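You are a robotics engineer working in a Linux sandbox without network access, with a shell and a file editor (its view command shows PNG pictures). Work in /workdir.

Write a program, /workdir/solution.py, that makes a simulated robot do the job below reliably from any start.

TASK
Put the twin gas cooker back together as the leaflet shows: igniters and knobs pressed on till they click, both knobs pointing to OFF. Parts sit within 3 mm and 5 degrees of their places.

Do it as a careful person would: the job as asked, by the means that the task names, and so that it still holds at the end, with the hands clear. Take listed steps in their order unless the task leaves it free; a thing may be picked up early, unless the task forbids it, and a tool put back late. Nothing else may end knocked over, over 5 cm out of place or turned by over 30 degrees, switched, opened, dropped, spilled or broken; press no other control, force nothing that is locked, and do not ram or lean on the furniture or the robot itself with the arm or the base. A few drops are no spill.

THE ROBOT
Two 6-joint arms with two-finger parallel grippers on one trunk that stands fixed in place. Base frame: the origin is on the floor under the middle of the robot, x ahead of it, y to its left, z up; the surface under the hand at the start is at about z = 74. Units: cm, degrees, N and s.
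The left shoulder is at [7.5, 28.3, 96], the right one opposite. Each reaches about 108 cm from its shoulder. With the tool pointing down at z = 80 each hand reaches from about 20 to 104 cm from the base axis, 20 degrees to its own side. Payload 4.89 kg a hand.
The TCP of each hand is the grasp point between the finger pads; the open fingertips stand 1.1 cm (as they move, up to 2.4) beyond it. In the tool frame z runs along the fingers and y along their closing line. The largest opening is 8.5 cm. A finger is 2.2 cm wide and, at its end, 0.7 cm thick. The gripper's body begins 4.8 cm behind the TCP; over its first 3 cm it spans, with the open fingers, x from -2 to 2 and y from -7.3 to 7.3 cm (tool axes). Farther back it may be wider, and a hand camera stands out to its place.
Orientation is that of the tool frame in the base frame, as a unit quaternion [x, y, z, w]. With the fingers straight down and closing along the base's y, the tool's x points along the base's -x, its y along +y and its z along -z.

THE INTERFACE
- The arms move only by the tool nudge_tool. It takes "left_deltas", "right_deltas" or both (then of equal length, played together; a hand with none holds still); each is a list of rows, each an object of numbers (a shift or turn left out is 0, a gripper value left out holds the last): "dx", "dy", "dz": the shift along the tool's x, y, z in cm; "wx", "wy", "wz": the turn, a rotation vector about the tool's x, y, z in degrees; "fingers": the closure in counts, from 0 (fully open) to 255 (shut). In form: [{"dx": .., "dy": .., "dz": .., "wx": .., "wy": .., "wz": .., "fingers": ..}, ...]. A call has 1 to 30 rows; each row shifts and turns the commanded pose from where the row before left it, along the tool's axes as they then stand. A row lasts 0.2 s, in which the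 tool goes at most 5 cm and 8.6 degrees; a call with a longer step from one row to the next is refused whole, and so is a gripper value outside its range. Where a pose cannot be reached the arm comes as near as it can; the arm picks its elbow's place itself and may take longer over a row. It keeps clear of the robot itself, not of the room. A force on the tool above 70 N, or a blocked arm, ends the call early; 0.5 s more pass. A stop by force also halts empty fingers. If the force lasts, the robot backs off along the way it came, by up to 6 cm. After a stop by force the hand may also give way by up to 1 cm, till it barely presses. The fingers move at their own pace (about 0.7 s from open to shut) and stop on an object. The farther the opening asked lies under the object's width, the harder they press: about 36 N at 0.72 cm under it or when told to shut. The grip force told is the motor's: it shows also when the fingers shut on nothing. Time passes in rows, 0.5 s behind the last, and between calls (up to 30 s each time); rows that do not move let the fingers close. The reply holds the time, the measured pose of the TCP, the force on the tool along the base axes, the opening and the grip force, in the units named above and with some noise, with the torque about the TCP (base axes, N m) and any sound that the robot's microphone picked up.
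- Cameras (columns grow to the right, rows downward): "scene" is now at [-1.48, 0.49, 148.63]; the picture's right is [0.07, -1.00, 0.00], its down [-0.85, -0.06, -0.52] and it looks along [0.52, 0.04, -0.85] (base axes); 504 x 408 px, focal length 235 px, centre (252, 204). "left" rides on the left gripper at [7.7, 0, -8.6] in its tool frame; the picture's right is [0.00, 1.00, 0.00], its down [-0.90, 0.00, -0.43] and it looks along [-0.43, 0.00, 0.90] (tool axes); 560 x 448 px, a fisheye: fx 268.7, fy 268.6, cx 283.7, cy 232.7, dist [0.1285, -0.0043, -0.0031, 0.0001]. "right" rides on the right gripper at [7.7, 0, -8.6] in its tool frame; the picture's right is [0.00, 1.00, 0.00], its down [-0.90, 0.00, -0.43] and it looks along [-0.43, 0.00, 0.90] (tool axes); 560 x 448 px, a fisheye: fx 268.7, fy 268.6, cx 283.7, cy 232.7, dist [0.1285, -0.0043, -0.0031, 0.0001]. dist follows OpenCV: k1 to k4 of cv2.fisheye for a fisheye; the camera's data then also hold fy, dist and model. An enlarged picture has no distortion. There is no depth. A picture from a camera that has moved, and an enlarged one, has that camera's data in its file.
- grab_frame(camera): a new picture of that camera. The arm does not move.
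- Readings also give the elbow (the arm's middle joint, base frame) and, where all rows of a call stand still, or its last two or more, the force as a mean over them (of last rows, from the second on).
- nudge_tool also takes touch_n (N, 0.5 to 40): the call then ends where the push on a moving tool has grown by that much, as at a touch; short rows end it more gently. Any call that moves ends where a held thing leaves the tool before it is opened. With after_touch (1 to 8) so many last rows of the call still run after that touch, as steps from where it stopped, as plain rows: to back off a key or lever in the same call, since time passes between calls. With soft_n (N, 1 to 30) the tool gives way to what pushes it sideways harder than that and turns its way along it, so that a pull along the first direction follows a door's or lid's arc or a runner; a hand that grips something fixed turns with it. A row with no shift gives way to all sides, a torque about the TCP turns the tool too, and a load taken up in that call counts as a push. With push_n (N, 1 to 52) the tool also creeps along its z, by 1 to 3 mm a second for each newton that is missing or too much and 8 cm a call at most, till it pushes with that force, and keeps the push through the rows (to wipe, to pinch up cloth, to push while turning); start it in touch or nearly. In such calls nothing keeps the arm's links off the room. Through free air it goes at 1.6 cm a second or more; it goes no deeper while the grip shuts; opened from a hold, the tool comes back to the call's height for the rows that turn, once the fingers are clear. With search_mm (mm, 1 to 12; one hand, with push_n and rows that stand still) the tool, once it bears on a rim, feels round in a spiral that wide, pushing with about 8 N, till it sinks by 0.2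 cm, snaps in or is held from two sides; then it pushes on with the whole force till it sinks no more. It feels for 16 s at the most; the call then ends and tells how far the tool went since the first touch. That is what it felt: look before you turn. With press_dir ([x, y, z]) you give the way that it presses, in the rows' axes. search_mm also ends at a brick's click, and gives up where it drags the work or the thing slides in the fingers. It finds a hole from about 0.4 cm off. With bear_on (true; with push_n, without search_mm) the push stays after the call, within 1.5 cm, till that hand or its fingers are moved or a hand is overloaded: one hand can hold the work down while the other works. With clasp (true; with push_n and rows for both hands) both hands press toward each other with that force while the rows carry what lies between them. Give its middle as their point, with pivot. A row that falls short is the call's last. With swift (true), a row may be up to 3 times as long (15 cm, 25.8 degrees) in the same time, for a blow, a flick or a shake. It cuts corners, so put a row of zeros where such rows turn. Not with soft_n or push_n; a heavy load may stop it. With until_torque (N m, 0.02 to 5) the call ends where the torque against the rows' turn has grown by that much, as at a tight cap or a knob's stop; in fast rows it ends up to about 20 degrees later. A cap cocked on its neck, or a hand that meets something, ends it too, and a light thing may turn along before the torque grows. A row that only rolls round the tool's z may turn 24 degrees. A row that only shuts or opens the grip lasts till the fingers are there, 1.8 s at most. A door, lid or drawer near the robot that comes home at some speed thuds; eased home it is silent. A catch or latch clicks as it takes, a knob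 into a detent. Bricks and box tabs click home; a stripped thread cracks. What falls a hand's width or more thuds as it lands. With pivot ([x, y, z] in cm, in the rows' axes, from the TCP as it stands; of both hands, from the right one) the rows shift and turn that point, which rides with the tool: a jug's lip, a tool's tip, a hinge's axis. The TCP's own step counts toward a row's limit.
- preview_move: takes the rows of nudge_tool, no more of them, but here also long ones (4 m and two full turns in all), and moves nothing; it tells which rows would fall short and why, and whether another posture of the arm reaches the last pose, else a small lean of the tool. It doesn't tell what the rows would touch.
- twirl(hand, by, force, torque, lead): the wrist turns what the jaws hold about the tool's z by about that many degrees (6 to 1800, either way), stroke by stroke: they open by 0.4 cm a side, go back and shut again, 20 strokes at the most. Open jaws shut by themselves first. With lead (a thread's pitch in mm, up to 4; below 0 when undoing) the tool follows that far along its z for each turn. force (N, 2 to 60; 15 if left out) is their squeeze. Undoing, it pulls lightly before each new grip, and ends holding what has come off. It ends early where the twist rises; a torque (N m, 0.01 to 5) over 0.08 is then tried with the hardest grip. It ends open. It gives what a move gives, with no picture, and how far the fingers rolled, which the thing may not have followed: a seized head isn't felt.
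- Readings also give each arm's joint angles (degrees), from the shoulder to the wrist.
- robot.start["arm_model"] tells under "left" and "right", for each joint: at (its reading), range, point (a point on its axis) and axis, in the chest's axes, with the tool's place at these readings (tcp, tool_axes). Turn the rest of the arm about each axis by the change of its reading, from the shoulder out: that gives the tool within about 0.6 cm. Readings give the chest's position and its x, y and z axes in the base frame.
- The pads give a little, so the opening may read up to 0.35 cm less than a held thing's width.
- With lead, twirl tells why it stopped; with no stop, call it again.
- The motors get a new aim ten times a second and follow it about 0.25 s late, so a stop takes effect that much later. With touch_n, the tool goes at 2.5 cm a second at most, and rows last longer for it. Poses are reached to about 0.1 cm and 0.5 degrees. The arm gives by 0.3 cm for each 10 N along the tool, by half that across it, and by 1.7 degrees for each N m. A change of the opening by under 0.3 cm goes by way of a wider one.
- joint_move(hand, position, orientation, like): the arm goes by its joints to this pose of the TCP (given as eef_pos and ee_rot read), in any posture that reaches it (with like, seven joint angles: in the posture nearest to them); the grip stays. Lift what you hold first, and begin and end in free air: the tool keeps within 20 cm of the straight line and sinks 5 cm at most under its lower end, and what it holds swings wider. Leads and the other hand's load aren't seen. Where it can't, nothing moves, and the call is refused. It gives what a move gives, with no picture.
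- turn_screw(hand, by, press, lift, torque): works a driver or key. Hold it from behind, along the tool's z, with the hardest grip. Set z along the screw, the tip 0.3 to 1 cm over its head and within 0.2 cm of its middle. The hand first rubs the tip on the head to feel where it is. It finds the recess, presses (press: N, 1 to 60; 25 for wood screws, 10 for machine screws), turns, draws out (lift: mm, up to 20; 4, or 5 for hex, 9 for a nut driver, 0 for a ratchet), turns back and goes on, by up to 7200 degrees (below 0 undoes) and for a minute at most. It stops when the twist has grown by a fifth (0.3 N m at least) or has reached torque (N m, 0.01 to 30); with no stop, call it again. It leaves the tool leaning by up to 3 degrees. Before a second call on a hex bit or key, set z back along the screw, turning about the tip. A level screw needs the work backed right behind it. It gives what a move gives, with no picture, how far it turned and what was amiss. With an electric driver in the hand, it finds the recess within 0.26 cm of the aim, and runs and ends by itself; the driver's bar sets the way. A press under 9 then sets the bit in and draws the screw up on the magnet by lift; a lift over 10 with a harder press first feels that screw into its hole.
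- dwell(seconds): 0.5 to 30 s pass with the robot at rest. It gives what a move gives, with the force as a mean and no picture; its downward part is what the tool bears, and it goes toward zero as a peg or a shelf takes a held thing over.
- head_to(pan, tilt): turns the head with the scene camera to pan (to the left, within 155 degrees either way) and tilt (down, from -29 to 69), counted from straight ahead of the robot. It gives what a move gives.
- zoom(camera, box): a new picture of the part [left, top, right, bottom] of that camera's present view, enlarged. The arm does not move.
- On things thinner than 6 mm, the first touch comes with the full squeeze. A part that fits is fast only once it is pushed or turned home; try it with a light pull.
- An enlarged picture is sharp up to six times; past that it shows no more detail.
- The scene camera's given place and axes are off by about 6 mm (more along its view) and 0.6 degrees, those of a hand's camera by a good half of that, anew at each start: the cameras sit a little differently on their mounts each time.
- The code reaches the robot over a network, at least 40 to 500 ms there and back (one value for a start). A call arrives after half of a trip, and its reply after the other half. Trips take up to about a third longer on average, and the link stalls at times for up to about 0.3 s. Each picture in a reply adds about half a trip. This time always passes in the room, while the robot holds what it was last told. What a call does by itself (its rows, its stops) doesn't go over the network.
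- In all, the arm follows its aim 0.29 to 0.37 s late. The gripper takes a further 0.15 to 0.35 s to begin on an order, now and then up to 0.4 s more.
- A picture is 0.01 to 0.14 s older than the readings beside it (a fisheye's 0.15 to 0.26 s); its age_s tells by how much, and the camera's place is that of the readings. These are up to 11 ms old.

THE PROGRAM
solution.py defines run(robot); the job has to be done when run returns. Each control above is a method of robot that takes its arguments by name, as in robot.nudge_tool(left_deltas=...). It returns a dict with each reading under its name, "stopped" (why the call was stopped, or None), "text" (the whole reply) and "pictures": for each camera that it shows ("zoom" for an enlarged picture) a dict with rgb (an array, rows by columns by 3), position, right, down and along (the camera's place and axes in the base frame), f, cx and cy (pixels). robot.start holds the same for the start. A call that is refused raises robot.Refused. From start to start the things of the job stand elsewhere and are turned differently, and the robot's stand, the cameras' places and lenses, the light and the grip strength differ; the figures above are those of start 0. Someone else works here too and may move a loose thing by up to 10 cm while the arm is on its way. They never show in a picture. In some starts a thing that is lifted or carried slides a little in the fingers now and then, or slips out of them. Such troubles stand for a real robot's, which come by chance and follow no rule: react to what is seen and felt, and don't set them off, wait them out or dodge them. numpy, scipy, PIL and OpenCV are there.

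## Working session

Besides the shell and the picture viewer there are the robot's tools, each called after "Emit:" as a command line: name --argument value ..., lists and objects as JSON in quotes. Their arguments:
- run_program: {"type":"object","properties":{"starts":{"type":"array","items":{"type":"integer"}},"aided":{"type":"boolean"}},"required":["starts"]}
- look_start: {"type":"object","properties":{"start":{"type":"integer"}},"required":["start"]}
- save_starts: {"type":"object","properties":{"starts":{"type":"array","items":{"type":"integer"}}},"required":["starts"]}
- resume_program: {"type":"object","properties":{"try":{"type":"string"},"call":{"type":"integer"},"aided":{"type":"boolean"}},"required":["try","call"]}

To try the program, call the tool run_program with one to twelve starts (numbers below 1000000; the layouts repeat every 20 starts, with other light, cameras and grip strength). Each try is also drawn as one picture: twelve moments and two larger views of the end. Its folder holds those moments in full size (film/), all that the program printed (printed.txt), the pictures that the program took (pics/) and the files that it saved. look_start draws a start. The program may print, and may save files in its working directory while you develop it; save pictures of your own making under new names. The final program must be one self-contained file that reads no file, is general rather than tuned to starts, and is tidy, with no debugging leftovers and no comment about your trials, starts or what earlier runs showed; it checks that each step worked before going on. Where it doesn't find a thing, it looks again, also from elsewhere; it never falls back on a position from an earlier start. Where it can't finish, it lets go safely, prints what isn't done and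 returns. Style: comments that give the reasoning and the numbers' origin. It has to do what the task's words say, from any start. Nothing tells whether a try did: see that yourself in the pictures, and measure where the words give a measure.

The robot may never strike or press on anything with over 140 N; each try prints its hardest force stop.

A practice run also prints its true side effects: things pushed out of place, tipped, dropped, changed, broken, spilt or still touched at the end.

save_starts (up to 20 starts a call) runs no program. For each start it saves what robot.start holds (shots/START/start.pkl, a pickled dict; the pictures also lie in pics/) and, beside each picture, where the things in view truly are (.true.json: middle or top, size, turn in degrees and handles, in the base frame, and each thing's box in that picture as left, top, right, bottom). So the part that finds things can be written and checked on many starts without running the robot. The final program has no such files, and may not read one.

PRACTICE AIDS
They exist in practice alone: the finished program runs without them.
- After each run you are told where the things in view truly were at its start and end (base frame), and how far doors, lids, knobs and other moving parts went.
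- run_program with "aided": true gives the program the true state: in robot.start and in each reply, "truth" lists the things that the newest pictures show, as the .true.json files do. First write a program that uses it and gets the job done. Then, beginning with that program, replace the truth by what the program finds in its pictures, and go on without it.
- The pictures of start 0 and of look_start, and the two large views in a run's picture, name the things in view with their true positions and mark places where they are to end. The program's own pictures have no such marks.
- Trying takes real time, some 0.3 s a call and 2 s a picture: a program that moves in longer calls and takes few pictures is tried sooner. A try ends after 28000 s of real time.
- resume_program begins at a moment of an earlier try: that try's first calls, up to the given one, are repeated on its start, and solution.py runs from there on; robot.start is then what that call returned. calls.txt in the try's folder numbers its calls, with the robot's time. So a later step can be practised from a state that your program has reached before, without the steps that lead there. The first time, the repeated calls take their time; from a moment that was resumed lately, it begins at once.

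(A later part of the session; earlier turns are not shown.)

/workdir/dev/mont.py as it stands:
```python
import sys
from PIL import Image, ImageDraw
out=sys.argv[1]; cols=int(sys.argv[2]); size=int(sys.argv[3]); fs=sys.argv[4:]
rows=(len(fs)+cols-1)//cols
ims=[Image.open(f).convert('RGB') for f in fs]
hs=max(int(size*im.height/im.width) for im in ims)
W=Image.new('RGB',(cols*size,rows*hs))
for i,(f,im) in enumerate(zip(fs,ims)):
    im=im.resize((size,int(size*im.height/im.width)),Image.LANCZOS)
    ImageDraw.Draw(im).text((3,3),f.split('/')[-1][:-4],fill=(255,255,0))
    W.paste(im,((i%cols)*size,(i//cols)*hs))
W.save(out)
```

Emit:
run_program --starts '[102,103,104,105,107,108,109,111,112,114,115,118]' --aided true

```text
start 102: the program ran to its end; ended at 67 s after 36 calls; force stops 0; side effects: none; picture: runs/009_start102/film.png
truly, at the start (base frame, cm): cooker body middle [53.1, 9.4, 77.2], turned -91.0 degrees; burner base middle [46.6, 39.6, 75.2], turned -95.0 degrees; flame ring middle [54.6, 35.9, 74.8], turned -84.0 degrees; burner cap middle [66.6, 41.2, 74.6], turned 84.0 degrees; wind guard middle [34.9, 53.2, 76.6], turned 20.0 degrees; crepe pan middle [57.4, 59.4, 75.2], turned -92.0 degrees; burner base middle [37.5, -24.7, 75.2], turned 140.0 degrees; flame ring middle [58.6, -14.5, 74.8], turned -163.0 degrees; burner cap middle [33.3, -8.7, 74.6], turned -113.0 degrees; wind guard middle [62.7, -29.3, 76.6], turned -122.0 degrees; crepe pan middle [39.2, -38.3, 75.2], turned 93.0 degrees; spark igniter middle [29.7, 31.8, 75.5], turned -17.0 degrees; gas knob middle [40.6, 33.1, 75.3], turned -102.0 degrees; spark igniter middle [35.9, 32.7, 75.5], turned -86.0 degrees; gas knob middle [31.3, 14.1, 75.3],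 turned -35.0 degrees; leaflet middle [77.9, 10.0, 87.3], turned -90.0 degrees
truly, at the end (base frame, cm): cooker body middle [53.1, 9.4, 77.2], turned -91.0 degrees; burner base middle [46.6, 39.6, 75.2], turned -95.0 degrees; flame ring middle [54.6, 35.9, 74.8], turned -84.0 degrees; burner cap middle [66.6, 41.2, 74.6], turned 84.0 degrees; wind guard middle [34.9, 53.2, 76.6], turned 20.0 degrees; crepe pan middle [57.4, 59.4, 75.2], turned -92.0 degrees; burner base middle [37.5, -24.7, 75.2], turned 140.0 degrees; flame ring middle [58.6, -14.5, 74.8], turned -163.0 degrees; burner cap middle [33.3, -8.7, 74.6], turned -113.0 degrees; wind guard middle [62.7, -29.3, 76.6], turned -122.0 degrees; crepe pan middle [39.2, -38.3, 75.2], turned 93.0 degrees; spark igniter middle [29.7, 31.8, 75.5], turned -17.0 degrees; gas knob middle [40.6, 33.1, 75.3], turned -102.0 degrees; spark igniter middle [35.9, 32.7, 75.5], turned -86.0 degrees; gas knob middle [31.3, 14.1, 75.3], turned -35.0 degrees; bottle plate middle [42.5, -84.0, 75.7], turned -94.0 degrees
 left t 14.3 [49.06, 9.41, 108.27] [0.0, 0.996, 0.001, -0.087] F [-0.4, 0.2, 0.0] T [0.01, 0.01, -0.02] w 8.51 0.0 stop  []
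 left t 18.7 [43.19, 9.13, 96.44] [0.001, 1.0, -0.003, 0.0] F [0.9, 0.2, 0.8] T [0.01, 0.01, 0.0] w 8.51 0.1 stop  []
 left t 25.2 [47.53, 4.06, 97.08] [-0.571, 0.816, -0.048, -0.07] F [0.0, 1.1, 0.8] T [0.01, -0.03, 0.0] w 8.51 0.0 stop  []
 left t 33.3 [47.53, 14.91, 97.21] [0.57, 0.817, 0.047, -0.071] F [0.1, 0.4, 0.0] T [-0.01, 0.02, -0.03] w 8.51 0.0 stop  []
 right t 43.1 [49.03, 9.13, 108.02] [-0.001, 0.996, 0.0, -0.086] F [0.1, -0.1, 0.2] T [-0.01, -0.01, -0.02] w 8.52 0.1 stop  []
 right t 47.6 [43.12, 9.56, 96.6] [0.0, 1.0, -0.002, -0.004] F [0.2, -0.5, 0.4] T [-0.03, 0.0, -0.03] w 8.52 0.0 stop  []
 right t 53.3 [47.57, 3.71, 97.05] [-0.569, 0.818, -0.052, -0.07] F [-0.3, 0.3, 0.3] T [0.03, 0.02, 0.03] w 8.52 0.1 stop  []
 right t 60.7 [47.48, 15.02, 97.19] [0.571, 0.816, 0.051, -0.075] F [-0.4, -0.2, 0.9] T [0.01, -0.01, 0.0] w 8.52 0.0 stop  []

start 103: the program ran to its end; ended at 52 s after 36 calls; force stops 0; side effects: none; picture: runs/009_start103/film.png
truly, at the start (base frame, cm): cooker body middle [60.0, 7.6, 77.2], turned -89.0 degrees; burner base middle [41.6, 18.2, 75.2], turned -22.0 degrees; flame ring middle [40.5, 29.1, 74.8], turned 173.0 degrees; burner cap middle [64.8, 32.8, 74.6], turned -43.0 degrees; wind guard middle [48.0, 43.0, 76.6], turned -89.0 degrees; crepe pan middle [69.1, 49.2, 75.2], turned -157.0 degrees; burner base middle [39.9, -4.0, 75.2], turned 91.0 degrees; flame ring middle [61.7, -22.5, 74.8], turned -135.0 degrees; burner cap middle [52.2, -19.4, 74.6], turned -161.0 degrees; wind guard middle [77.7, -38.4, 76.6], turned -27.0 degrees; crepe pan middle [50.2, -40.3, 75.2], turned 93.0 degrees; spark igniter middle [50.3, 31.2, 75.5], turned -141.0 degrees; gas knob middle [41.9,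 10.8, 75.3], turned -52.0 degrees; spark igniter middle [45.8, 32.5, 75.5], turned 89.0 degrees; gas knob middle [43.1, -21.0, 75.3], turned -168.0 degrees; leaflet middle [87.1, 4.0, 87.3], turned -87.0 degrees
truly, at the end (base frame, cm): cooker body middle [60.0, 7.6, 77.2], turned -89.0 degrees; burner base middle [41.6, 18.2, 75.2], turned -22.0 degrees; flame ring middle [40.5, 29.1, 74.8], turned 173.0 degrees; burner cap middle [64.8, 32.8, 74.6], turned -43.0 degrees; wind guard middle [48.0, 43.0, 76.6], turned -89.0 degrees; crepe pan middle [69.1, 49.2, 75.2], turned -157.0 degrees; burner base middle [39.9, -4.0, 75.2], turned 91.0 degrees; flame ring middle [61.7, -22.5, 74.8], turned -135.0 degrees; burner cap middle [52.2, -19.4, 74.6], turned -161.0 degrees; wind guard middle [77.7, -38.4, 76.6], turned -27.0 degrees; crepe pan middle [50.2, -40.3, 75.2], turned 93.0 degrees; spark igniter middle [50.3, 31.2, 75.5], turned -141.0 degrees; gas knob middle [41.9, 10.8, 75.3], turned -52.0 degrees; spark igniter middle [45.8, 32.5, 75.5], turned 89.0 degrees; gas knob middle [43.1, -21.0, 75.3], turned -168.0 degrees
 left t 10.8 [55.77, 7.71, 107.96] [0.0, 0.996, 0.002, -0.09] F [-0.1, 0.4, -0.1] T [0.0, 0.02, 0.02] w 8.5 0.2 stop  []
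 left t 14.2 [50.18, 7.49, 96.64] [0.001, 1.0, -0.003, -0.001] F [0.0, 0.4, 0.0] T [0.0, 0.04, 0.0] w 8.5 0.1 stop  []
 left t 18.9 [54.59, 2.02, 97.09] [-0.573, 0.815, -0.05, -0.07] F [0.0, 0.7, -0.2] T [0.02, 0.03, 0.01] w 8.5 0.1 stop  []
 left t 25.5 [54.52, 13.16, 97.16] [0.57, 0.817, 0.051, -0.071] F [-0.5, 0.7, -0.1] T [0.0, 0.03, -0.02] w 8.5 0.1 stop  []
 right t 33.4 [55.94, 7.41, 107.61] [0.0, 0.996, 0.0, -0.087] F [0.7, 0.1, -0.1] T [0.02, 0.02, 0.03] w 8.53 0.2 stop  []
 right t 36.7 [50.34, 7.62, 96.99] [0.0, 1.0, 0.0, -0.001] F [0.2, -1.1, 0.0] T [-0.03, 0.06, 0.03] w 8.53 0.1 stop  []
 right t 41.0 [54.46, 2.0, 96.97] [-0.571, 0.816, -0.052, -0.073] F [-0.9, 0.0, -0.4] T [0.02, 0.01, 0.02] w 8.53 0.0 stop  []
 right t 47.1 [54.44, 13.23, 97.18] [0.57, 0.816, 0.051, -0.073] F [0.9, 0.4, 0.4] T [0.0, -0.01, 0.02] w 8.53 0.1 stop  []

start 104: the program ran to its end; ended at 63 s after 36 calls; force stops 0; side effects: none; picture: runs/009_start104/film.png
truly, at the start (base frame, cm): cooker body middle [62.5, 15.0, 77.2], turned -90.0 degrees; burner base middle [66.3, 41.8, 75.2], turned -56.0 degrees; flame ring middle [76.0, 41.4, 74.8], turned -176.0 degrees; burner cap middle [43.6, 27.4, 74.6], turned 49.0 degrees; wind guard middle [45.2, 57.5, 76.6], turned -97.0 degrees; crepe pan middle [68.6, 60.3, 75.2], turned 152.0 degrees; burner base middle [59.8, -7.8, 75.2], turned -93.0 degrees; flame ring middle [52.3, -11.6, 74.8], turned 24.0 degrees; burner cap middle [43.2, 2.2, 74.6], turned 154.0 degrees; wind guard middle [74.8, -20.7, 76.6], turned -121.0 degrees; crepe pan middle [51.2, -32.8, 75.2], turned -72.0 degrees; spark igniter middle [51.2, -19.6, 75.5], turned 144.0 degrees; gas knob middle [39.9, 19.7, 75.3],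 turned 168.0 degrees; spark igniter middle [43.5, 39.5, 75.5], turned -131.0 degrees; gas knob middle [45.4, -6.8, 75.3], turned -2.0 degrees
truly, at the end (base frame, cm): cooker body middle [62.5, 15.0, 77.2], turned -90.0 degrees; burner base middle [66.3, 41.8, 75.2], turned -56.0 degrees; flame ring middle [76.0, 41.4, 74.8], turned -176.0 degrees; burner cap middle [43.6, 27.4, 74.6], turned 49.0 degrees; wind guard middle [45.2, 57.5, 76.6], turned -97.0 degrees; crepe pan middle [68.6, 60.3, 75.2], turned 152.0 degrees; burner base middle [59.8, -7.8, 75.2], turned -93.0 degrees; flame ring middle [52.3, -11.6, 74.8], turned 24.0 degrees; burner cap middle [43.2, 2.2, 74.6], turned 154.0 degrees; wind guard middle [74.8, -20.7, 76.6], turned -121.0 degrees; crepe pan middle [51.2, -32.8, 75.2], turned -72.0 degrees; spark igniter middle [51.2, -19.6, 75.5], turned 144.0 degrees; gas knob middle [39.9, 19.7, 75.3], turned 168.0 degrees; spark igniter middle [43.5, 39.5, 75.5], turned -131.0 degrees; gas knob middle [45.4, -6.8, 75.3], turned -2.0 degrees; bottle plate middle [52.5, -79.0, 75.7], turned -94.0 degrees
 left t 12.8 [58.51, 15.08, 107.95] [0.0, 0.996, 0.001, -0.089] F [-0.1, -0.7, 0.1] T [-0.01, -0.01, 0.02] w 8.51 0.1 stop  []
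 left t 17.1 [52.76, 15.02, 96.54] [0.001, 1.0, -0.002, 0.0] F [-0.3, 0.1, -0.1] T [-0.01, 0.02, -0.01] w 8.51 0.0 stop  []
 left t 23.1 [56.86, 9.38, 97.2] [-0.572, 0.816, -0.049, -0.073] F [-0.1, 0.4, 0.0] T [-0.03, -0.03, -0.02] w 8.51 0.0 stop  []
 left t 31.0 [56.9, 20.57, 97.14] [0.569, 0.817, 0.052, -0.071] F [0.6, 0.4, 0.9] T [-0.01, 0.01, -0.01] w 8.51 0.0 stop  []
 right t 40.1 [58.55, 14.92, 107.89] [0.001, 0.996, -0.002, -0.089] F [-0.8, -0.4, 0.2] T [-0.01, -0.01, -0.01] w 8.53 0.2 stop  []
 right t 44.3 [52.68, 15.14, 96.63] [0.0, 1.0, 0.002, 0.002] F [0.2, 0.0, -0.1] T [-0.01, -0.01, 0.0] w 8.53 0.2 stop  []
 right t 49.6 [56.98, 9.44, 97.11] [-0.571, 0.816, -0.05, -0.072] F [-0.1, 0.9, -1.1] T [-0.05, 0.01, -0.01] w 8.53 0.1 stop  []
 right t 56.7 [56.85, 20.63, 97.11] [0.57, 0.817, 0.045, -0.073] F [0.3, 0.2, -0.2] T [-0.02, -0.01, 0.0] w 8.53 0.0 stop  []

start 105: the program ran to its end; ended at 52 s after 36 calls; force stops 0; side effects: none; picture: runs/009_start105/film.png
truly, at the start (base frame, cm): cooker body middle [62.5, -5.0, 77.2], turned -90.0 degrees; burner base middle [43.4, -4.9, 75.2], turned 128.0 degrees; flame ring middle [61.2, 18.2, 74.8], turned -108.0 degrees; burner cap middle [72.3, 22.8, 74.6], turned 91.0 degrees; wind guard middle [48.6, 34.6, 76.6], turned -95.0 degrees; crepe pan middle [76.5, 35.3, 75.2], turned 178.0 degrees; burner base middle [42.5, -30.1, 75.2], turned -45.0 degrees; flame ring middle [70.1, -31.8, 74.8], turned -167.0 degrees; burner cap middle [50.9, -28.7, 74.6], turned -95.0 degrees; wind guard middle [83.1, -48.0, 76.6], turned -78.0 degrees; crepe pan middle [49.7, -46.0, 75.2], turned -18.0 degrees; spark igniter middle [53.9, 23.2, 75.5], turned 92.0 degrees; gas knob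 middle [42.8, 6.6, 75.3], turned 11.0 degrees; spark igniter middle [44.1, 11.4, 75.5], turned 128.0 degrees; gas knob middle [62.9, -31.7, 75.3], turned -168.0 degrees; leaflet middle [87.9, -5.0, 87.3], turned -90.0 degrees
truly, at the end (base frame, cm): cooker body middle [62.5, -5.0, 77.2], turned -90.0 degrees; burner base middle [43.4, -4.9, 75.2], turned 128.0 degrees; flame ring middle [61.2, 18.2, 74.8], turned -108.0 degrees; burner cap middle [72.3, 22.8, 74.6], turned 91.0 degrees; wind guard middle [48.6, 34.6, 76.6], turned -95.0 degrees; crepe pan middle [76.5, 35.3, 75.2], turned 178.0 degrees; burner base middle [42.5, -30.1, 75.2], turned -45.0 degrees; flame ring middle [70.1, -31.8, 74.8], turned -167.0 degrees; burner cap middle [50.9, -28.7, 74.6], turned -95.0 degrees; wind guard middle [83.1, -48.0, 76.6], turned -78.0 degrees; crepe pan middle [49.7, -46.0, 75.2], turned -18.0 degrees; spark igniter middle [53.9, 23.2, 75.5], turned 92.0 degrees; gas knob middle [42.8, 6.6, 75.3], turned 11.0 degrees; spark igniter middle [44.1, 11.4, 75.5], turned 128.0 degrees; gas knob middle [62.9, -31.7, 75.3], turned -168.0 degrees
 left t 11.0 [58.52, -5.28, 107.94] [0.0, 0.996, -0.001, -0.087] F [0.2, -0.2, -0.6] T [0.0, 0.03, -0.01] w 8.5 0.0 stop  []
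 left t 14.2 [52.78, -4.68, 96.29] [0.0, 1.0, -0.002, -0.001] F [-0.3, -0.6, 0.6] T [0.02, -0.01, -0.02] w 8.5 0.1 stop  []
 left t 18.7 [56.78, -10.72, 97.34] [-0.572, 0.816, -0.05, -0.069] F [-0.5, -0.4, 0.4] T [0.0, 0.06, -0.01] w 8.5 0.1 stop  []
 left t 25.1 [57.08, 0.57, 97.23] [0.572, 0.815, 0.051, -0.075] F [-0.2, 0.0, 0.5] T [-0.01, 0.05, 0.0] w 8.5 0.0 stop  []
 right t 34.5 [58.54, -5.26, 108.35] [0.0, 0.996, -0.001, -0.086] F [-0.7, -0.6, 0.2] T [0.01, -0.01, 0.02] w 8.55 0.1 stop  []
 right t 37.7 [52.71, -4.85, 96.55] [0.0, 1.0, 0.002, -0.004] F [0.9, 0.9, -0.9] T [-0.01, -0.03, -0.01] w 8.55 0.1 stop  []
 right t 42.0 [56.92, -10.61, 97.16] [-0.571, 0.816, -0.05, -0.071] F [0.8, 0.2, 0.2] T [0.03, 0.02, 0.0] w 8.55 0.1 stop  []
 right t 48.1 [56.92, 0.69, 96.93] [0.571, 0.816, 0.051, -0.071] F [-0.4, -0.4, -0.2] T [-0.05, 0.0, -0.02] w 8.55 0.1 stop  []

start 107: the program ran to its end; ended at 56 s after 36 calls; force stops 0; side effects: none; picture: runs/009_start107/film.png
truly, at the start (base frame, cm): cooker body middle [47.2, 9.9, 77.2], turned -90.0 degrees; burner base middle [43.8, 33.1, 75.2], turned 4.0 degrees; flame ring middle [27.6, 34.3, 74.8], turned -24.0 degrees; burner cap middle [52.8, 33.6, 74.6], turned 103.0 degrees; wind guard middle [35.5, 50.9, 76.6], turned -68.0 degrees; crepe pan middle [56.7, 52.1, 75.2], turned 12.0 degrees; burner base middle [56.0, -14.5, 75.2], turned -63.0 degrees; flame ring middle [26.3, -16.5, 74.8], turned 157.0 degrees; burner cap middle [37.3, -17.8, 74.6], turned -74.0 degrees; wind guard middle [57.6, -29.9, 76.6], turned 25.0 degrees; crepe pan middle [36.5, -34.2, 75.2], turned 174.0 degrees; spark igniter middle [44.7, 39.5, 75.5], turned -24.0 degrees; gas knob middle [30.0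, 10.5, 75.3], turned -96.0 degrees; spark igniter middle [30.4, 19.8, 75.5], turned 135.0 degrees; gas knob middle [27.6, -9.6, 75.3], turned -5.0 degrees; leaflet middle [72.0, 12.7, 87.3], turned -90.0 degrees
truly, at the end (base frame, cm): cooker body middle [47.2, 9.9, 77.2], turned -90.0 degrees; burner base middle [43.8, 33.1, 75.2], turned 4.0 degrees; flame ring middle [27.6, 34.3, 74.8], turned -24.0 degrees; burner cap middle [52.8, 33.6, 74.6], turned 103.0 degrees; wind guard middle [35.5, 50.9, 76.6], turned -68.0 degrees; crepe pan middle [56.7, 52.1, 75.2], turned 12.0 degrees; burner base middle [56.0, -14.5, 75.2], turned -63.0 degrees; flame ring middle [26.3, -16.5, 74.8], turned 157.0 degrees; burner cap middle [37.3, -17.8, 74.6], turned -74.0 degrees; wind guard middle [57.6, -29.9, 76.6], turned 25.0 degrees; crepe pan middle [36.5, -34.2, 75.2], turned 174.0 degrees; spark igniter middle [44.7, 39.5, 75.5], turned -24.0 degrees; gas knob middle [30.0, 10.5, 75.3], turned -96.0 degrees; spark igniter middle [30.4, 19.8, 75.5], turned 135.0 degrees; gas knob middle [27.6, -9.6, 75.3], turned -5.0 degrees; water pan middle [52.0, -84.5, 78.2], turned -87.0 degrees
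 left t 11.8 [43.15, 9.93, 108.12] [0.001, 0.996, -0.001, -0.089] F [-0.5, -0.4, -0.5] T [0.0, 0.0, 0.0] w 8.52 0.1 stop  []
 left t 15.4 [37.38, 9.99, 96.58] [0.001, 1.0, 0.0, 0.0] F [-0.1, -0.8, -0.1] T [-0.04, -0.01, 0.02] w 8.52 0.0 stop  []
 left t 20.5 [41.65, 4.34, 97.06] [-0.572, 0.815, -0.051, -0.071] F [-0.1, 0.6, -0.5] T [0.02, -0.02, 0.01] w 8.52 0.0 stop  []
 left t 27.5 [41.64, 15.45, 97.17] [0.573, 0.815, 0.049, -0.073] F [0.1, -0.2, -0.2] T [0.01, 0.01, -0.03] w 8.52 0.1 stop  []
 right t 36.0 [43.16, 9.88, 108.07] [-0.001, 0.996, 0.0, -0.088] F [1.2, -0.8, 0.2] T [-0.03, 0.0, 0.02] w 8.52 0.1 stop  []
 right t 39.6 [37.65, 9.92, 96.48] [0.0, 1.0, 0.0, 0.001] F [0.2, 0.6, -0.8] T [0.0, 0.03, -0.01] w 8.52 0.1 stop  []
 right t 44.2 [41.5, 4.36, 97.07] [-0.569, 0.818, -0.048, -0.072] F [-0.4, -0.5, -0.6] T [-0.02, -0.01, -0.02] w 8.52 0.0 stop  []
 right t 50.6 [41.66, 15.44, 97.22] [0.568, 0.819, 0.05, -0.069] F [-0.3, -0.6, -1.2] T [0.0, -0.02, -0.01] w 8.52 0.1 stop  []

start 108: the program ran to its end; ended at 49 s after 36 calls; force stops 0; side effects: none; picture: runs/009_start108/film.png
truly, at the start (base frame, cm): cooker body middle [51.8, 11.7, 77.2], turned -87.0 degrees; burner base middle [27.5, 39.3, 75.2], turned 81.0 degrees; flame ring middle [37.0, 36.8, 74.8], turned 179.0 degrees; burner cap middle [51.4, 36.0, 74.6], turned -64.0 degrees; wind guard middle [36.6, 59.9, 76.6], turned 109.0 degrees; crepe pan middle [57.7, 52.2, 75.2], turned -167.0 degrees; burner base middle [54.1, -13.2, 75.2], turned 155.0 degrees; flame ring middle [62.0, -16.6, 74.8], turned -104.0 degrees; burner cap middle [38.3, -12.5, 74.6], turned 146.0 degrees; wind guard middle [71.9, -36.1, 76.6], turned -48.0 degrees; crepe pan middle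 [42.3, -33.5, 75.2], turned 67.0 degrees; spark igniter middle [44.0, 37.1, 75.5], turned 42.0 degrees; gas knob middle [32.5, 10.3, 75.3], turned 100.0 degrees; spark igniter middle [45.1, -12.5, 75.5], turned 87.0 degrees; gas knob middle [32.0, 27.9, 75.3], turned -99.0 degrees; leaflet middle [77.1, 10.4, 87.3], turned -89.0 degrees
truly, at the end (base frame, cm): cooker body middle [51.8, 11.7, 77.2], turned -87.0 degrees; burner base middle [27.5, 39.3, 75.2], turned 81.0 degrees; flame ring middle [37.0, 36.8, 74.8], turned 179.0 degrees; burner cap middle [51.4, 36.0, 74.6], turned -64.0 degrees; wind guard middle [36.6, 59.9, 76.6], turned 109.0 degrees; crepe pan middle [57.7, 52.2, 75.2], turned -167.0 degrees; burner base middle [54.1, -13.2, 75.2], turned 155.0 degrees; flame ring middle [62.0, -16.6, 74.8], turned -104.0 degrees; burner cap middle [38.3, -12.5, 74.6], turned 146.0 degrees; wind guard middle [71.9, -36.1, 76.6], turned -48.0 degrees; crepe pan middle [42.3, -33.5, 75.2], turned 67.0 degrees; spark igniter middle [44.0, 37.1, 75.5], turned 42.0 degrees; gas knob middle [32.5, 10.3, 75.3], turned 100.0 degrees; spark igniter middle [45.1, -12.5, 75.5], turned 87.0 degrees; gas knob middle [32.0, 27.9, 75.3], turned -99.0 degrees; bottle plate middle [42.5, -84.0, 75.7], turned -94.0 degrees
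 left t 10.4 [47.77, 11.44, 107.88] [0.0, 0.996, 0.002, -0.09] F [-0.6, 0.5, -0.1] T [0.0, 0.02, 0.01] w 8.51 0.2 stop  []
 left t 13.5 [42.17, 11.63, 96.57] [0.0, 1.0, -0.001, 0.002] F [-0.5, 0.2, 0.3] T [-0.01, -0.01, 0.02] w 8.51 0.1 stop  []
 left t 17.9 [46.25, 6.1, 97.15] [-0.572, 0.816, -0.046, -0.071] F [0.1, -0.7, 0.2] T [0.01, 0.04, 0.0] w 8.51 0.1 stop  []
 left t 24.1 [46.17, 17.35, 97.03] [0.573, 0.816, 0.049, -0.068] F [0.9, -0.1, -0.6] T [-0.01, -0.01, 0.03] w 8.51 0.0 stop  []
 right t 31.1 [47.8, 11.8, 108.14] [-0.001, 0.996, 0.001, -0.086] F [1.2, -0.3, -0.1] T [0.02, -0.04, 0.02] w 8.54 0.1 stop  []
 right t 34.2 [42.01, 11.85, 96.56] [0.0, 1.0, -0.001, -0.003] F [-0.6, -0.3, -0.2] T [-0.01, 0.02, 0.03] w 8.54 0.1 stop  []
 right t 38.3 [46.12, 5.91, 97.05] [-0.569, 0.818, -0.051, -0.073] F [0.4, 0.3, -0.3] T [0.01, 0.0, 0.01] w 8.54 0.0 stop  []
 right t 44.2 [46.16, 17.26, 97.15] [0.57, 0.817, 0.05, -0.072] F [-0.6, 0.2, 0.0] T [0.0, 0.02, -0.05] w 8.54 0.0 stop  []

start 109: the program ran to its end; ended at 55 s after 36 calls; force stops 0; side effects: none; picture: runs/009_start109/film.png
truly, at the start (base frame, cm): cooker body middle [51.7, 0.5, 77.2], turned -90.0 degrees; burner base middle [39.4, 26.2, 75.2], turned -115.0 degrees; flame ring middle [53.5, 22.7, 74.8], turned 96.0 degrees; burner cap middle [54.5, 31.4, 74.6], turned -154.0 degrees; wind guard middle [42.2, 47.6, 76.6], turned -118.0 degrees; crepe pan middle [64.4, 47.1, 75.2], turned 109.0 degrees; burner base middle [33.8, -7.4, 75.2], turned -70.0 degrees; flame ring middle [51.0, -23.0, 74.8], turned 127.0 degrees; burner cap middle [37.2, -28.8, 74.6], turned 100.0 degrees; wind guard middle [73.7, -37.1, 76.6], turned -30.0 degrees; crepe pan middle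 [37.7, -45.3, 75.2], turned 42.0 degrees; spark igniter middle [34.8, 4.4, 75.5], turned 70.0 degrees; gas knob middle [31.9, 15.9, 75.3], turned -46.0 degrees; spark igniter middle [33.1, -20.6, 75.5], turned 177.0 degrees; gas knob middle [30.1, -28.8, 75.3], turned 41.0 degrees; leaflet middle [78.0, 0.2, 87.3], turned -89.0 degrees
truly, at the end (base frame, cm): cooker body middle [51.7, 0.5, 77.2], turned -90.0 degrees; burner base middle [39.4, 26.2, 75.2], turned -115.0 degrees; flame ring middle [53.5, 22.7, 74.8], turned 96.0 degrees; burner cap middle [54.5, 31.4, 74.6], turned -154.0 degrees; wind guard middle [42.2, 47.6, 76.6], turned -118.0 degrees; crepe pan middle [64.4, 47.1, 75.2], turned 109.0 degrees; burner base middle [33.8, -7.4, 75.2], turned -70.0 degrees; flame ring middle [51.0, -23.0, 74.8], turned 127.0 degrees; burner cap middle [37.2, -28.8, 74.6], turned 100.0 degrees; wind guard middle [73.7, -37.1, 76.6], turned -30.0 degrees; crepe pan middle [37.7, -45.3, 75.2], turned 42.0 degrees; spark igniter middle [34.8, 4.4, 75.5], turned 70.0 degrees; gas knob middle [31.9, 15.9, 75.3], turned -46.0 degrees; spark igniter middle [33.1, -20.6, 75.5], turned 177.0 degrees; gas knob middle [30.1, -28.8, 75.3], turned 41.0 degrees
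 left t 11.1 [47.9, 0.67, 107.72] [0.0, 0.996, -0.001, -0.086] F [0.2, -0.4, 0.2] T [0.01, 0.0, 0.01] w 8.51 0.0 stop  []
 left t 14.8 [41.96, 0.69, 96.56] [0.0, 1.0, 0.002, -0.003] F [0.7, 0.3, -0.5] T [0.03, 0.02, -0.04] w 8.51 0.1 stop  []
 left t 19.8 [45.95, -5.29, 97.31] [-0.57, 0.817, -0.052, -0.07] F [-0.7, -0.4, 0.1] T [-0.03, 0.0, 0.02] w 8.51 0.0 stop  []
 left t 26.4 [46.14, 5.98, 97.08] [0.569, 0.818, 0.051, -0.072] F [0.8, 0.4, -0.5] T [0.02, 0.02, -0.01] w 8.51 0.1 stop  []
 right t 35.0 [47.79, 0.6, 107.8] [-0.001, 0.996, 0.0, -0.09] F [0.4, 0.5, 0.6] T [0.03, -0.04, 0.0] w 8.53 0.0 stop  []
 right t 38.6 [41.7, 0.5, 96.59] [0.0, 1.0, -0.001, 0.001] F [0.0, -0.1, -0.3] T [-0.03, -0.02, -0.02] w 8.53 0.0 stop  []
 right t 43.4 [46.27, -5.17, 97.13] [-0.571, 0.817, -0.049, -0.069] F [0.1, 0.6, -0.8] T [0.01, -0.02, 0.0] w 8.53 0.1 stop  []
 right t 49.9 [46.06, 6.18, 97.1] [0.573, 0.815, 0.049, -0.07] F [0.0, 0.5, 0.4] T [-0.01, 0.0, -0.01] w 8.53 0.1 stop  []

start 111: the program ran to its end; ended at 55 s after 36 calls; force stops 0; side effects: none; picture: runs/009_start111/film.png
truly, at the start (base frame, cm): cooker body middle [62.8, 7.1, 77.2], turned -89.0 degrees; burner base middle [42.4, 9.9, 75.2], turned -6.0 degrees; flame ring middle [41.6, 17.3, 74.8], turned -92.0 degrees; burner cap middle [51.1, 30.7, 74.6], turned -158.0 degrees; wind guard middle [50.4, 45.4, 76.6], turned -143.0 degrees; crepe pan middle [75.4, 49.3, 75.2], turned -82.0 degrees; burner base middle [65.8, -24.0, 75.2], turned 172.0 degrees; flame ring middle [59.4, -16.1, 74.8], turned -85.0 degrees; burner cap middle [45.3, -20.7, 74.6], turned 144.0 degrees; wind guard middle [81.6, -27.8, 76.6], turned 101.0 degrees; crepe pan middle [47.8, -39.8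, 75.2], turned -115.0 degrees; spark igniter middle [45.5, -6.5, 75.5], turned 97.0 degrees; gas knob middle [40.9, 29.8, 75.3], turned -143.0 degrees; spark igniter middle [74.9, 30.8, 75.5], turned 12.0 degrees; gas knob middle [40.8, -7.3, 75.3], turned 151.0 degrees; leaflet middle [87.9, 5.0, 87.3], turned -90.0 degrees
truly, at the end (base frame, cm): cooker body middle [62.8, 7.1, 77.2], turned -89.0 degrees; burner base middle [42.4, 9.9, 75.2], turned -6.0 degrees; flame ring middle [41.6, 17.3, 74.8], turned -92.0 degrees; burner cap middle [51.1, 30.7, 74.6], turned -158.0 degrees; wind guard middle [50.4, 45.4, 76.6], turned -143.0 degrees; crepe pan middle [75.4, 49.3, 75.2], turned -82.0 degrees; burner base middle [65.8, -24.0, 75.2], turned 172.0 degrees; flame ring middle [59.4, -16.1, 74.8], turned -85.0 degrees; burner cap middle [45.3, -20.7, 74.6], turned 144.0 degrees; wind guard middle [81.6, -27.8, 76.6], turned 101.0 degrees; crepe pan middle [47.8, -39.8, 75.2], turned -115.0 degrees; spark igniter middle [45.5, -6.5, 75.5], turned 97.0 degrees; gas knob middle [40.9, 29.8, 75.3], turned -143.0 degrees; spark igniter middle [74.9, 30.8, 75.5], turned 12.0 degrees; gas knob middle [40.8, -7.3, 75.3], turned 151.0 degrees
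 left t 11.7 [58.74, 7.1, 108.07] [0.0, 0.996, -0.001, -0.088] F [0.6, -0.9, 0.0] T [0.0, 0.01, -0.01] w 8.48 0.0 stop  []
 left t 15.2 [53.14, 7.08, 96.44] [-0.001, 1.0, 0.002, 0.003] F [0.3, 0.6, 1.1] T [0.01, 0.01, 0.0] w 8.48 0.1 stop  []
 left t 20.3 [57.24, 1.34, 97.24] [-0.571, 0.816, -0.05, -0.075] F [0.0, -1.1, -0.3] T [-0.01, 0.01, -0.01] w 8.48 0.0 stop  []
 left t 27.2 [57.32, 12.69, 97.17] [0.57, 0.817, 0.05, -0.071] F [-0.1, 0.1, -0.1] T [-0.01, 0.0, 0.03] w 8.48 0.0 stop  []
 right t 35.5 [58.71, 7.2, 107.96] [-0.001, 0.996, 0.001, -0.087] F [0.1, -0.3, -0.5] T [-0.02, 0.01, -0.01] w 8.52 0.0 stop  []
 right t 39.1 [52.93, 7.18, 96.56] [0.0, 1.0, -0.003, -0.001] F [-0.4, -0.2, 0.3] T [0.02, 0.02, -0.02] w 8.52 0.1 stop  []
 right t 43.8 [57.3, 1.53, 97.22] [-0.569, 0.818, -0.048, -0.071] F [0.2, -0.1, -0.5] T [0.0, -0.03, 0.0] w 8.52 0.0 stop  []
 right t 50.2 [57.11, 12.47, 97.15] [0.569, 0.817, 0.051, -0.073] F [0.2, -0.6, 0.2] T [-0.02, 0.01, -0.02] w 8.52 0.0 stop  []

start 112: the program ran to its end; ended at 52 s after 36 calls; force stops 0; side effects: none; picture: runs/009_start112/film.png
truly, at the start (base frame, cm): cooker body middle [52.6, 11.6, 77.2], turned -93.0 degrees; burner base middle [45.1, 38.5, 75.2], turned -83.0 degrees; flame ring middle [32.4, 39.3, 74.8], turned 169.0 degrees; burner cap middle [57.4, 36.5, 74.6], turned -71.0 degrees; wind guard middle [40.8, 55.2, 76.6], turned 91.0 degrees; crepe pan middle [64.9, 51.1, 75.2], turned -178.0 degrees; burner base middle [42.1, -11.4, 75.2], turned 175.0 degrees; flame ring middle [62.4, -15.1, 74.8], turned -53.0 degrees; burner cap middle [45.7, -24.0, 74.6], turned -104.0 degrees; wind guard middle [59.9, -30.6, 76.6], turned -169.0 degrees; crepe pan middle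 [40.9, -39.2, 75.2], turned 101.0 degrees; spark igniter middle [29.6, 4.1, 75.5], turned 59.0 degrees; gas knob middle [38.0, -18.9, 75.3], turned 16.0 degrees; spark igniter middle [33.5, -6.5, 75.5], turned 76.0 degrees; gas knob middle [35.1, 28.7, 75.3], turned -180.0 degrees; leaflet middle [77.9, 10.0, 87.3], turned -90.0 degrees
truly, at the end (base frame, cm): cooker body middle [52.6, 11.6, 77.2], turned -93.0 degrees; burner base middle [45.1, 38.5, 75.2], turned -83.0 degrees; flame ring middle [32.4, 39.3, 74.8], turned 169.0 degrees; burner cap middle [57.4, 36.5, 74.6], turned -71.0 degrees; wind guard middle [40.8, 55.2, 76.6], turned 91.0 degrees; crepe pan middle [64.9, 51.1, 75.2], turned -178.0 degrees; burner base middle [42.1, -11.4, 75.2], turned 175.0 degrees; flame ring middle [62.4, -15.1, 74.8], turned -53.0 degrees; burner cap middle [45.7, -24.0, 74.6], turned -104.0 degrees; wind guard middle [59.9, -30.6, 76.6], turned -169.0 degrees; crepe pan middle [40.9, -39.2, 75.2], turned 101.0 degrees; spark igniter middle [29.6, 4.1, 75.5], turned 59.0 degrees; gas knob middle [38.0, -18.9, 75.3], turned 16.0 degrees; spark igniter middle [33.5, -6.5, 75.5], turned 76.0 degrees; gas knob middle [35.1, 28.7, 75.3], turned -180.0 degrees; bottle plate middle [42.5, -84.0, 75.7], turned -94.0 degrees
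 left t 11.8 [48.22, 11.48, 108.26] [0.0, 0.996, 0.001, -0.086] F [0.7, -0.3, 0.5] T [-0.01, 0.0, -0.03] w 8.51 0.1 stop  []
 left t 15.1 [42.93, 11.57, 96.67] [0.001, 1.0, -0.001, -0.001] F [0.2, 0.3, 0.8] T [0.01, -0.03, 0.04] w 8.51 0.1 stop  []
 left t 19.7 [47.05, 6.2, 96.94] [-0.57, 0.817, -0.05, -0.072] F [-0.1, 0.6, 0.0] T [0.04, 0.0, 0.03] w 8.51 0.0 stop  []
 left t 26.2 [47.1, 16.9, 97.23] [0.568, 0.819, 0.047, -0.071] F [0.2, 0.0, 0.3] T [0.0, -0.02, -0.01] w 8.51 0.0 stop  []
 right t 33.9 [48.94, 11.74, 108.4] [0.0, 0.996, 0.002, -0.085] F [0.3, 0.1, 0.2] T [0.0, 0.03, 0.0] w 8.52 0.0 stop  []
 right t 37.2 [42.75, 11.22, 96.46] [0.0, 1.0, -0.002, -0.002] F [-0.4, -0.5, 0.2] T [0.01, 0.01, -0.05] w 8.52 0.0 stop  []
 right t 41.5 [46.89, 6.17, 97.1] [-0.569, 0.818, -0.048, -0.071] F [-0.3, 0.2, -0.1] T [0.02, 0.02, -0.01] w 8.52 0.2 stop  []
 right t 47.5 [47.02, 17.16, 97.06] [0.568, 0.819, 0.05, -0.071] F [-0.2, 0.2, 0.5] T [0.02, 0.0, 0.03] w 8.52 0.0 stop  []

start 114: the program ran to its end; ended at 49 s after 36 calls; force stops 0; side effects: none; picture: runs/009_start114/film.png
truly, at the start (base frame, cm): cooker body middle [47.7, 4.7, 77.2], turned -90.0 degrees; burner base middle [22.4, 9.4, 75.2], turned 9.0 degrees; flame ring middle [27.4, 27.7, 74.8], turned 68.0 degrees; burner cap middle [42.4, 31.0, 74.6], turned 41.0 degrees; wind guard middle [29.0, 47.9, 76.6], turned 155.0 degrees; crepe pan middle [53.0, 46.7, 75.2], turned -4.0 degrees; burner base middle [55.2, -25.8, 75.2], turned 143.0 degrees; flame ring middle [34.9, -23.3, 74.8], turned 145.0 degrees; burner cap middle [45.7, -26.6, 74.6], turned -158.0 degrees; wind guard middle [54.8, -43.5, 76.6], turned -49.0 degrees; crepe pan middle [28.8, -40.1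, 75.2], turned -108.0 degrees; spark igniter middle [25.6, -0.3, 75.5], turned 161.0 degrees; gas knob middle [25.6, 19.5, 75.3], turned -94.0 degrees; spark igniter middle [33.8, -16.6, 75.5], turned -18.0 degrees; gas knob middle [30.3, 7.9, 75.3], turned -78.0 degrees; leaflet middle [72.8, 6.2, 87.3], turned -89.0 degrees
truly, at the end (base frame, cm): cooker body middle [47.7, 4.7, 77.2], turned -90.0 degrees; burner base middle [22.4, 9.4, 75.2], turned 9.0 degrees; flame ring middle [27.4, 27.7, 74.8], turned 68.0 degrees; burner cap middle [42.4, 31.0, 74.6], turned 41.0 degrees; wind guard middle [29.0, 47.9, 76.6], turned 155.0 degrees; crepe pan middle [53.0, 46.7, 75.2], turned -4.0 degrees; burner base middle [55.2, -25.8, 75.2], turned 143.0 degrees; flame ring middle [34.9, -23.3, 74.8], turned 145.0 degrees; burner cap middle [45.7, -26.6, 74.6], turned -158.0 degrees; wind guard middle [54.8, -43.5, 76.6], turned -49.0 degrees; crepe pan middle [28.8, -40.1, 75.2], turned -108.0 degrees; spark igniter middle [25.6, -0.3, 75.5], turned 161.0 degrees; gas knob middle [25.6, 19.5, 75.3], turned -94.0 degrees; spark igniter middle [33.8, -16.6, 75.5], turned -18.0 degrees; gas knob middle [30.3, 7.9, 75.3], turned -78.0 degrees
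 left t 10.8 [43.7, 4.73, 108.11] [0.0, 0.996, 0.001, -0.087] F [0.5, -1.0, -0.6] T [0.01, -0.01, 0.04] w 8.54 0.0 stop  []
 left t 13.9 [37.85, 4.64, 96.48] [0.0, 1.0, -0.002, -0.002] F [0.2, 0.6, 0.6] T [0.02, 0.0, -0.02] w 8.54 0.1 stop  []
 left t 18.3 [42.19, -0.76, 97.16] [-0.571, 0.816, -0.048, -0.07] F [-0.4, 0.4, 0.1] T [0.0, 0.0, 0.02] w 8.54 0.0 stop  []
 left t 24.5 [42.13, 10.28, 97.12] [0.571, 0.817, 0.049, -0.069] F [0.6, 0.1, -1.2] T [0.02, -0.01, -0.01] w 8.54 0.1 stop  []
 right t 32.0 [43.75, 4.74, 107.86] [-0.001, 0.996, 0.001, -0.09] F [-1.1, -1.1, 0.7] T [-0.02, -0.01, 0.02] w 8.53 0.0 stop  []
 right t 35.1 [37.94, 4.62, 96.56] [0.003, 1.0, -0.001, 0.002] F [0.1, 0.3, 0.8] T [0.02, 0.02, 0.02] w 8.53 0.1 stop  []
 right t 39.2 [42.13, -0.9, 97.1] [-0.572, 0.815, -0.05, -0.073] F [0.2, 0.1, 0.3] T [0.03, 0.0, 0.0] w 8.53 0.1 stop  []
 right t 45.1 [42.13, 10.36, 97.13] [0.57, 0.817, 0.047, -0.072] F [0.4, 0.5, -0.4] T [-0.02, 0.03, -0.02] w 8.53 0.0 stop  []

start 115: the program ran to its end; ended at 59 s after 36 calls; force stops 0; side effects: none; picture: runs/009_start115/film.png
truly, at the start (base frame, cm): cooker body middle [51.1, 4.7, 77.2], turned -90.0 degrees; burner base middle [49.4, 29.2, 75.2], turned 81.0 degrees; flame ring middle [31.3, 13.2, 74.8], turned 14.0 degrees; burner cap middle [59.2, 29.7, 74.6], turned 3.0 degrees; wind guard middle [37.1, 48.5, 76.6], turned 139.0 degrees; crepe pan middle [68.7, 47.4, 75.2], turned -35.0 degrees; burner base middle [50.3, -20.9, 75.2], turned -22.0 degrees; flame ring middle [60.4, -21.6, 74.8], turned 166.0 degrees; burner cap middle [37.4, -21.7, 74.6], turned 53.0 degrees; wind guard middle [68.2, -40.3, 76.6], turned -152.0 degrees; crepe pan middle [40.9, -36.8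, 75.2], turned -99.0 degrees; spark igniter middle [29.6, -13.2, 75.5], turned -140.0 degrees; gas knob middle [35.7, 30.7, 75.3], turned -34.0 degrees; spark igniter middle [29.4, -20.6, 75.5], turned 153.0 degrees; gas knob middle [31.4, -1.1, 75.3], turned -155.0 degrees; leaflet middle [77.9, 5.0, 87.3], turned -90.0 degrees
truly, at the end (base frame, cm): cooker body middle [51.1, 4.7, 77.2], turned -90.0 degrees; burner base middle [49.4, 29.2, 75.2], turned 81.0 degrees; flame ring middle [31.3, 13.2, 74.8], turned 14.0 degrees; burner cap middle [59.2, 29.7, 74.6], turned 3.0 degrees; wind guard middle [37.1, 48.5, 76.6], turned 139.0 degrees; crepe pan middle [68.7, 47.4, 75.2], turned -35.0 degrees; burner base middle [50.3, -20.9, 75.2], turned -22.0 degrees; flame ring middle [60.4, -21.6, 74.8], turned 166.0 degrees; burner cap middle [37.4, -21.7, 74.6], turned 53.0 degrees; wind guard middle [68.2, -40.3, 76.6], turned -152.0 degrees; crepe pan middle [40.9, -36.8, 75.2], turned -99.0 degrees; spark igniter middle [29.6, -13.2, 75.5], turned -140.0 degrees; gas knob middle [35.7, 30.7, 75.3], turned -34.0 degrees; spark igniter middle [29.4, -20.6, 75.5], turned 153.0 degrees; gas knob middle [31.4, -1.1, 75.3], turned -155.0 degrees
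 left t 12.6 [46.82, 4.65, 108.04] [0.0, 0.996, 0.0, -0.087] F [0.6, 0.1, 0.1] T [0.03, -0.02, -0.02] w 8.5 0.1 stop  []
 left t 16.4 [41.35, 4.82, 96.48] [0.0, 1.0, 0.002, -0.001] F [0.1, -0.5, -0.1] T [0.01, 0.01, -0.03] w 8.5 0.0 stop  []
 left t 21.9 [45.56, -0.94, 97.0] [-0.57, 0.817, -0.053, -0.069] F [-0.3, -1.3, 0.9] T [0.01, 0.0, 0.02] w 8.5 0.0 stop  []
 left t 29.2 [45.56, 10.39, 97.23] [0.57, 0.817, 0.049, -0.073] F [0.0, -0.4, -0.3] T [0.02, 0.0, 0.01] w 8.5 0.1 stop  []
 right t 37.9 [46.93, 4.84, 108.07] [0.0, 0.996, 0.0, -0.086] F [0.2, 0.5, 0.2] T [-0.01, 0.0, 0.03] w 8.51 0.0 stop  []
 right t 41.7 [41.56, 4.71, 96.58] [0.001, 1.0, 0.001, -0.001] F [0.2, 0.5, -0.1] T [0.02, 0.02, -0.01] w 8.51 0.2 stop  []
 right t 46.6 [45.52, -0.92, 96.98] [-0.572, 0.816, -0.052, -0.07] F [1.3, -0.1, -0.1] T [0.03, 0.03, -0.01] w 8.51 0.0 stop  []
 right t 53.3 [45.48, 10.33, 97.17] [0.57, 0.817, 0.049, -0.072] F [-0.2, -0.5, -1.1] T [0.02, 0.02, 0.04] w 8.51 0.1 stop  []

start 118: the program ran to its end; ended at 50 s after 36 calls; force stops 0; side effects: none; picture: runs/009_start118/film.png
truly, at the start (base frame, cm): cooker body middle [67.4, -0.6, 77.2], turned -87.0 degrees; burner base middle [57.3, 23.6, 75.2], turned -116.0 degrees; flame ring middle [78.2, 25.5, 74.8], turned 16.0 degrees; burner cap middle [69.1, 23.3, 74.6], turned 63.0 degrees; wind guard middle [55.8, 47.4, 76.6], turned 68.0 degrees; crepe pan middle [81.4, 41.9, 75.2], turned 85.0 degrees; burner base middle [47.3, -9.2, 75.2], turned -143.0 degrees; flame ring middle [73.3, -26.8, 74.8], turned 136.0 degrees; burner cap middle [47.1, -22.3, 74.6], turned -60.0 degrees; wind guard middle [73.2, -43.9, 76.6], turned -101.0 degrees; crepe pan middle [50.7, -40.4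, 75.2], turned -86.0 degrees; spark igniter middle [50.8, 10.4, 75.5], turned 30.0 degrees; gas knob middle [53.1, 34.7, 75.3], turned 91.0 degrees; spark igniter middle [49.0, -1.5, 75.5], turned -51.0 degrees; gas knob middle [49.6, 26.1, 75.3], turned -82.0 degrees
truly, at the end (base frame, cm): cooker body middle [67.4, -0.6, 77.2], turned -87.0 degrees; burner base middle [57.3, 23.6, 75.2], turned -116.0 degrees; flame ring middle [78.2, 25.5, 74.8], turned 16.0 degrees; burner cap middle [69.1, 23.3, 74.6], turned 63.0 degrees; wind guard middle [55.8, 47.4, 76.6], turned 68.0 degrees; crepe pan middle [81.4, 41.9, 75.2], turned 85.0 degrees; burner base middle [47.3, -9.2, 75.2], turned -143.0 degrees; flame ring middle [73.3, -26.8, 74.8], turned 136.0 degrees; burner cap middle [47.1, -22.3, 74.6], turned -60.0 degrees; wind guard middle [73.2, -43.9, 76.6], turned -101.0 degrees; crepe pan middle [50.7, -40.4, 75.2], turned -86.0 degrees; spark igniter middle [50.8, 10.4, 75.5], turned 30.0 degrees; gas knob middle [53.1, 34.7, 75.3], turned 91.0 degrees; spark igniter middle [49.0, -1.5, 75.5], turned -51.0 degrees; gas knob middle [49.6, 26.1, 75.3], turned -82.0 degrees
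 left t 9.8 [63.51, -0.64, 108.3] [0.0, 0.996, -0.001, -0.088] F [-0.1, 0.6, 0.5] T [0.02, 0.0, 0.01] w 8.52 0.0 stop  []
 left t 13.0 [57.65, -0.65, 96.32] [0.0, 1.0, -0.001, 0.003] F [0.4, 0.0, 0.3] T [-0.01, -0.03, 0.02] w 8.52 0.0 stop  []
 left t 17.6 [61.74, -6.24, 97.13] [-0.569, 0.818, -0.048, -0.073] F [-0.1, -0.2, -0.4] T [0.02, 0.0, 0.02] w 8.52 0.1 stop  []
 left t 23.9 [61.77, 5.04, 97.16] [0.569, 0.818, 0.05, -0.068] F [-0.7, 0.4, 0.2] T [0.01, 0.01, 0.01] w 8.52 0.2 stop  []
 right t 32.2 [63.28, -0.56, 108.01] [0.0, 0.996, 0.0, -0.086] F [0.2, -0.9, 0.0] T [0.03, -0.02, -0.01] w 8.53 0.1 stop  []
 right t 35.4 [57.63, -0.68, 96.54] [0.0, 1.0, -0.001, -0.003] F [-0.8, 0.2, 0.0] T [-0.02, -0.02, 0.02] w 8.53 0.0 stop  []
 right t 39.8 [61.84, -6.15, 97.15] [-0.571, 0.817, -0.05, -0.07] F [-0.5, -0.2, -0.1] T [0.01, -0.01, -0.01] w 8.53 0.0 stop  []
 right t 45.9 [61.84, 5.0, 97.11] [0.57, 0.817, 0.047, -0.07] F [0.2, 1.0, -0.7] T [0.01, 0.02, -0.02] w 8.53 0.0 stop  []
```

```bash
cd /workdir/runs; ls; grep -h "reach\|short" 0{09,1*,20}_start1*/printed.txt | cut -c1-300
```

```text
002_start1
003_start0
004_start0
005_start0
006_start0
007_start0
008_start0
009_start102
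009_start103
009_start104
009_start105
009_start107
009_start108
009_start109
009_start111
009_start112
009_start114
009_start115
009_start118grep: 01*_start1*/printed.txt: No such file or directory
grep: 020_start1*/printed.txt: No such file or directory
```

```bash
cd /workdir/runs; for s in 102 105 114; do for n in left_side left_front right_side scene2; do cp 009_start$s/$n.png /tmp/${s}_$n.png; done; done; python3 ../dev/mont.py ../pics/m1.png 4 480 /tmp/102_{left_side,left_front,right_side,scene2}.png /tmp/105_{left_side,left_front,right_side,scene2}.png /tmp/114_{left_side,left_front,right_side,scene2}.png
```

```text
(no output)
```

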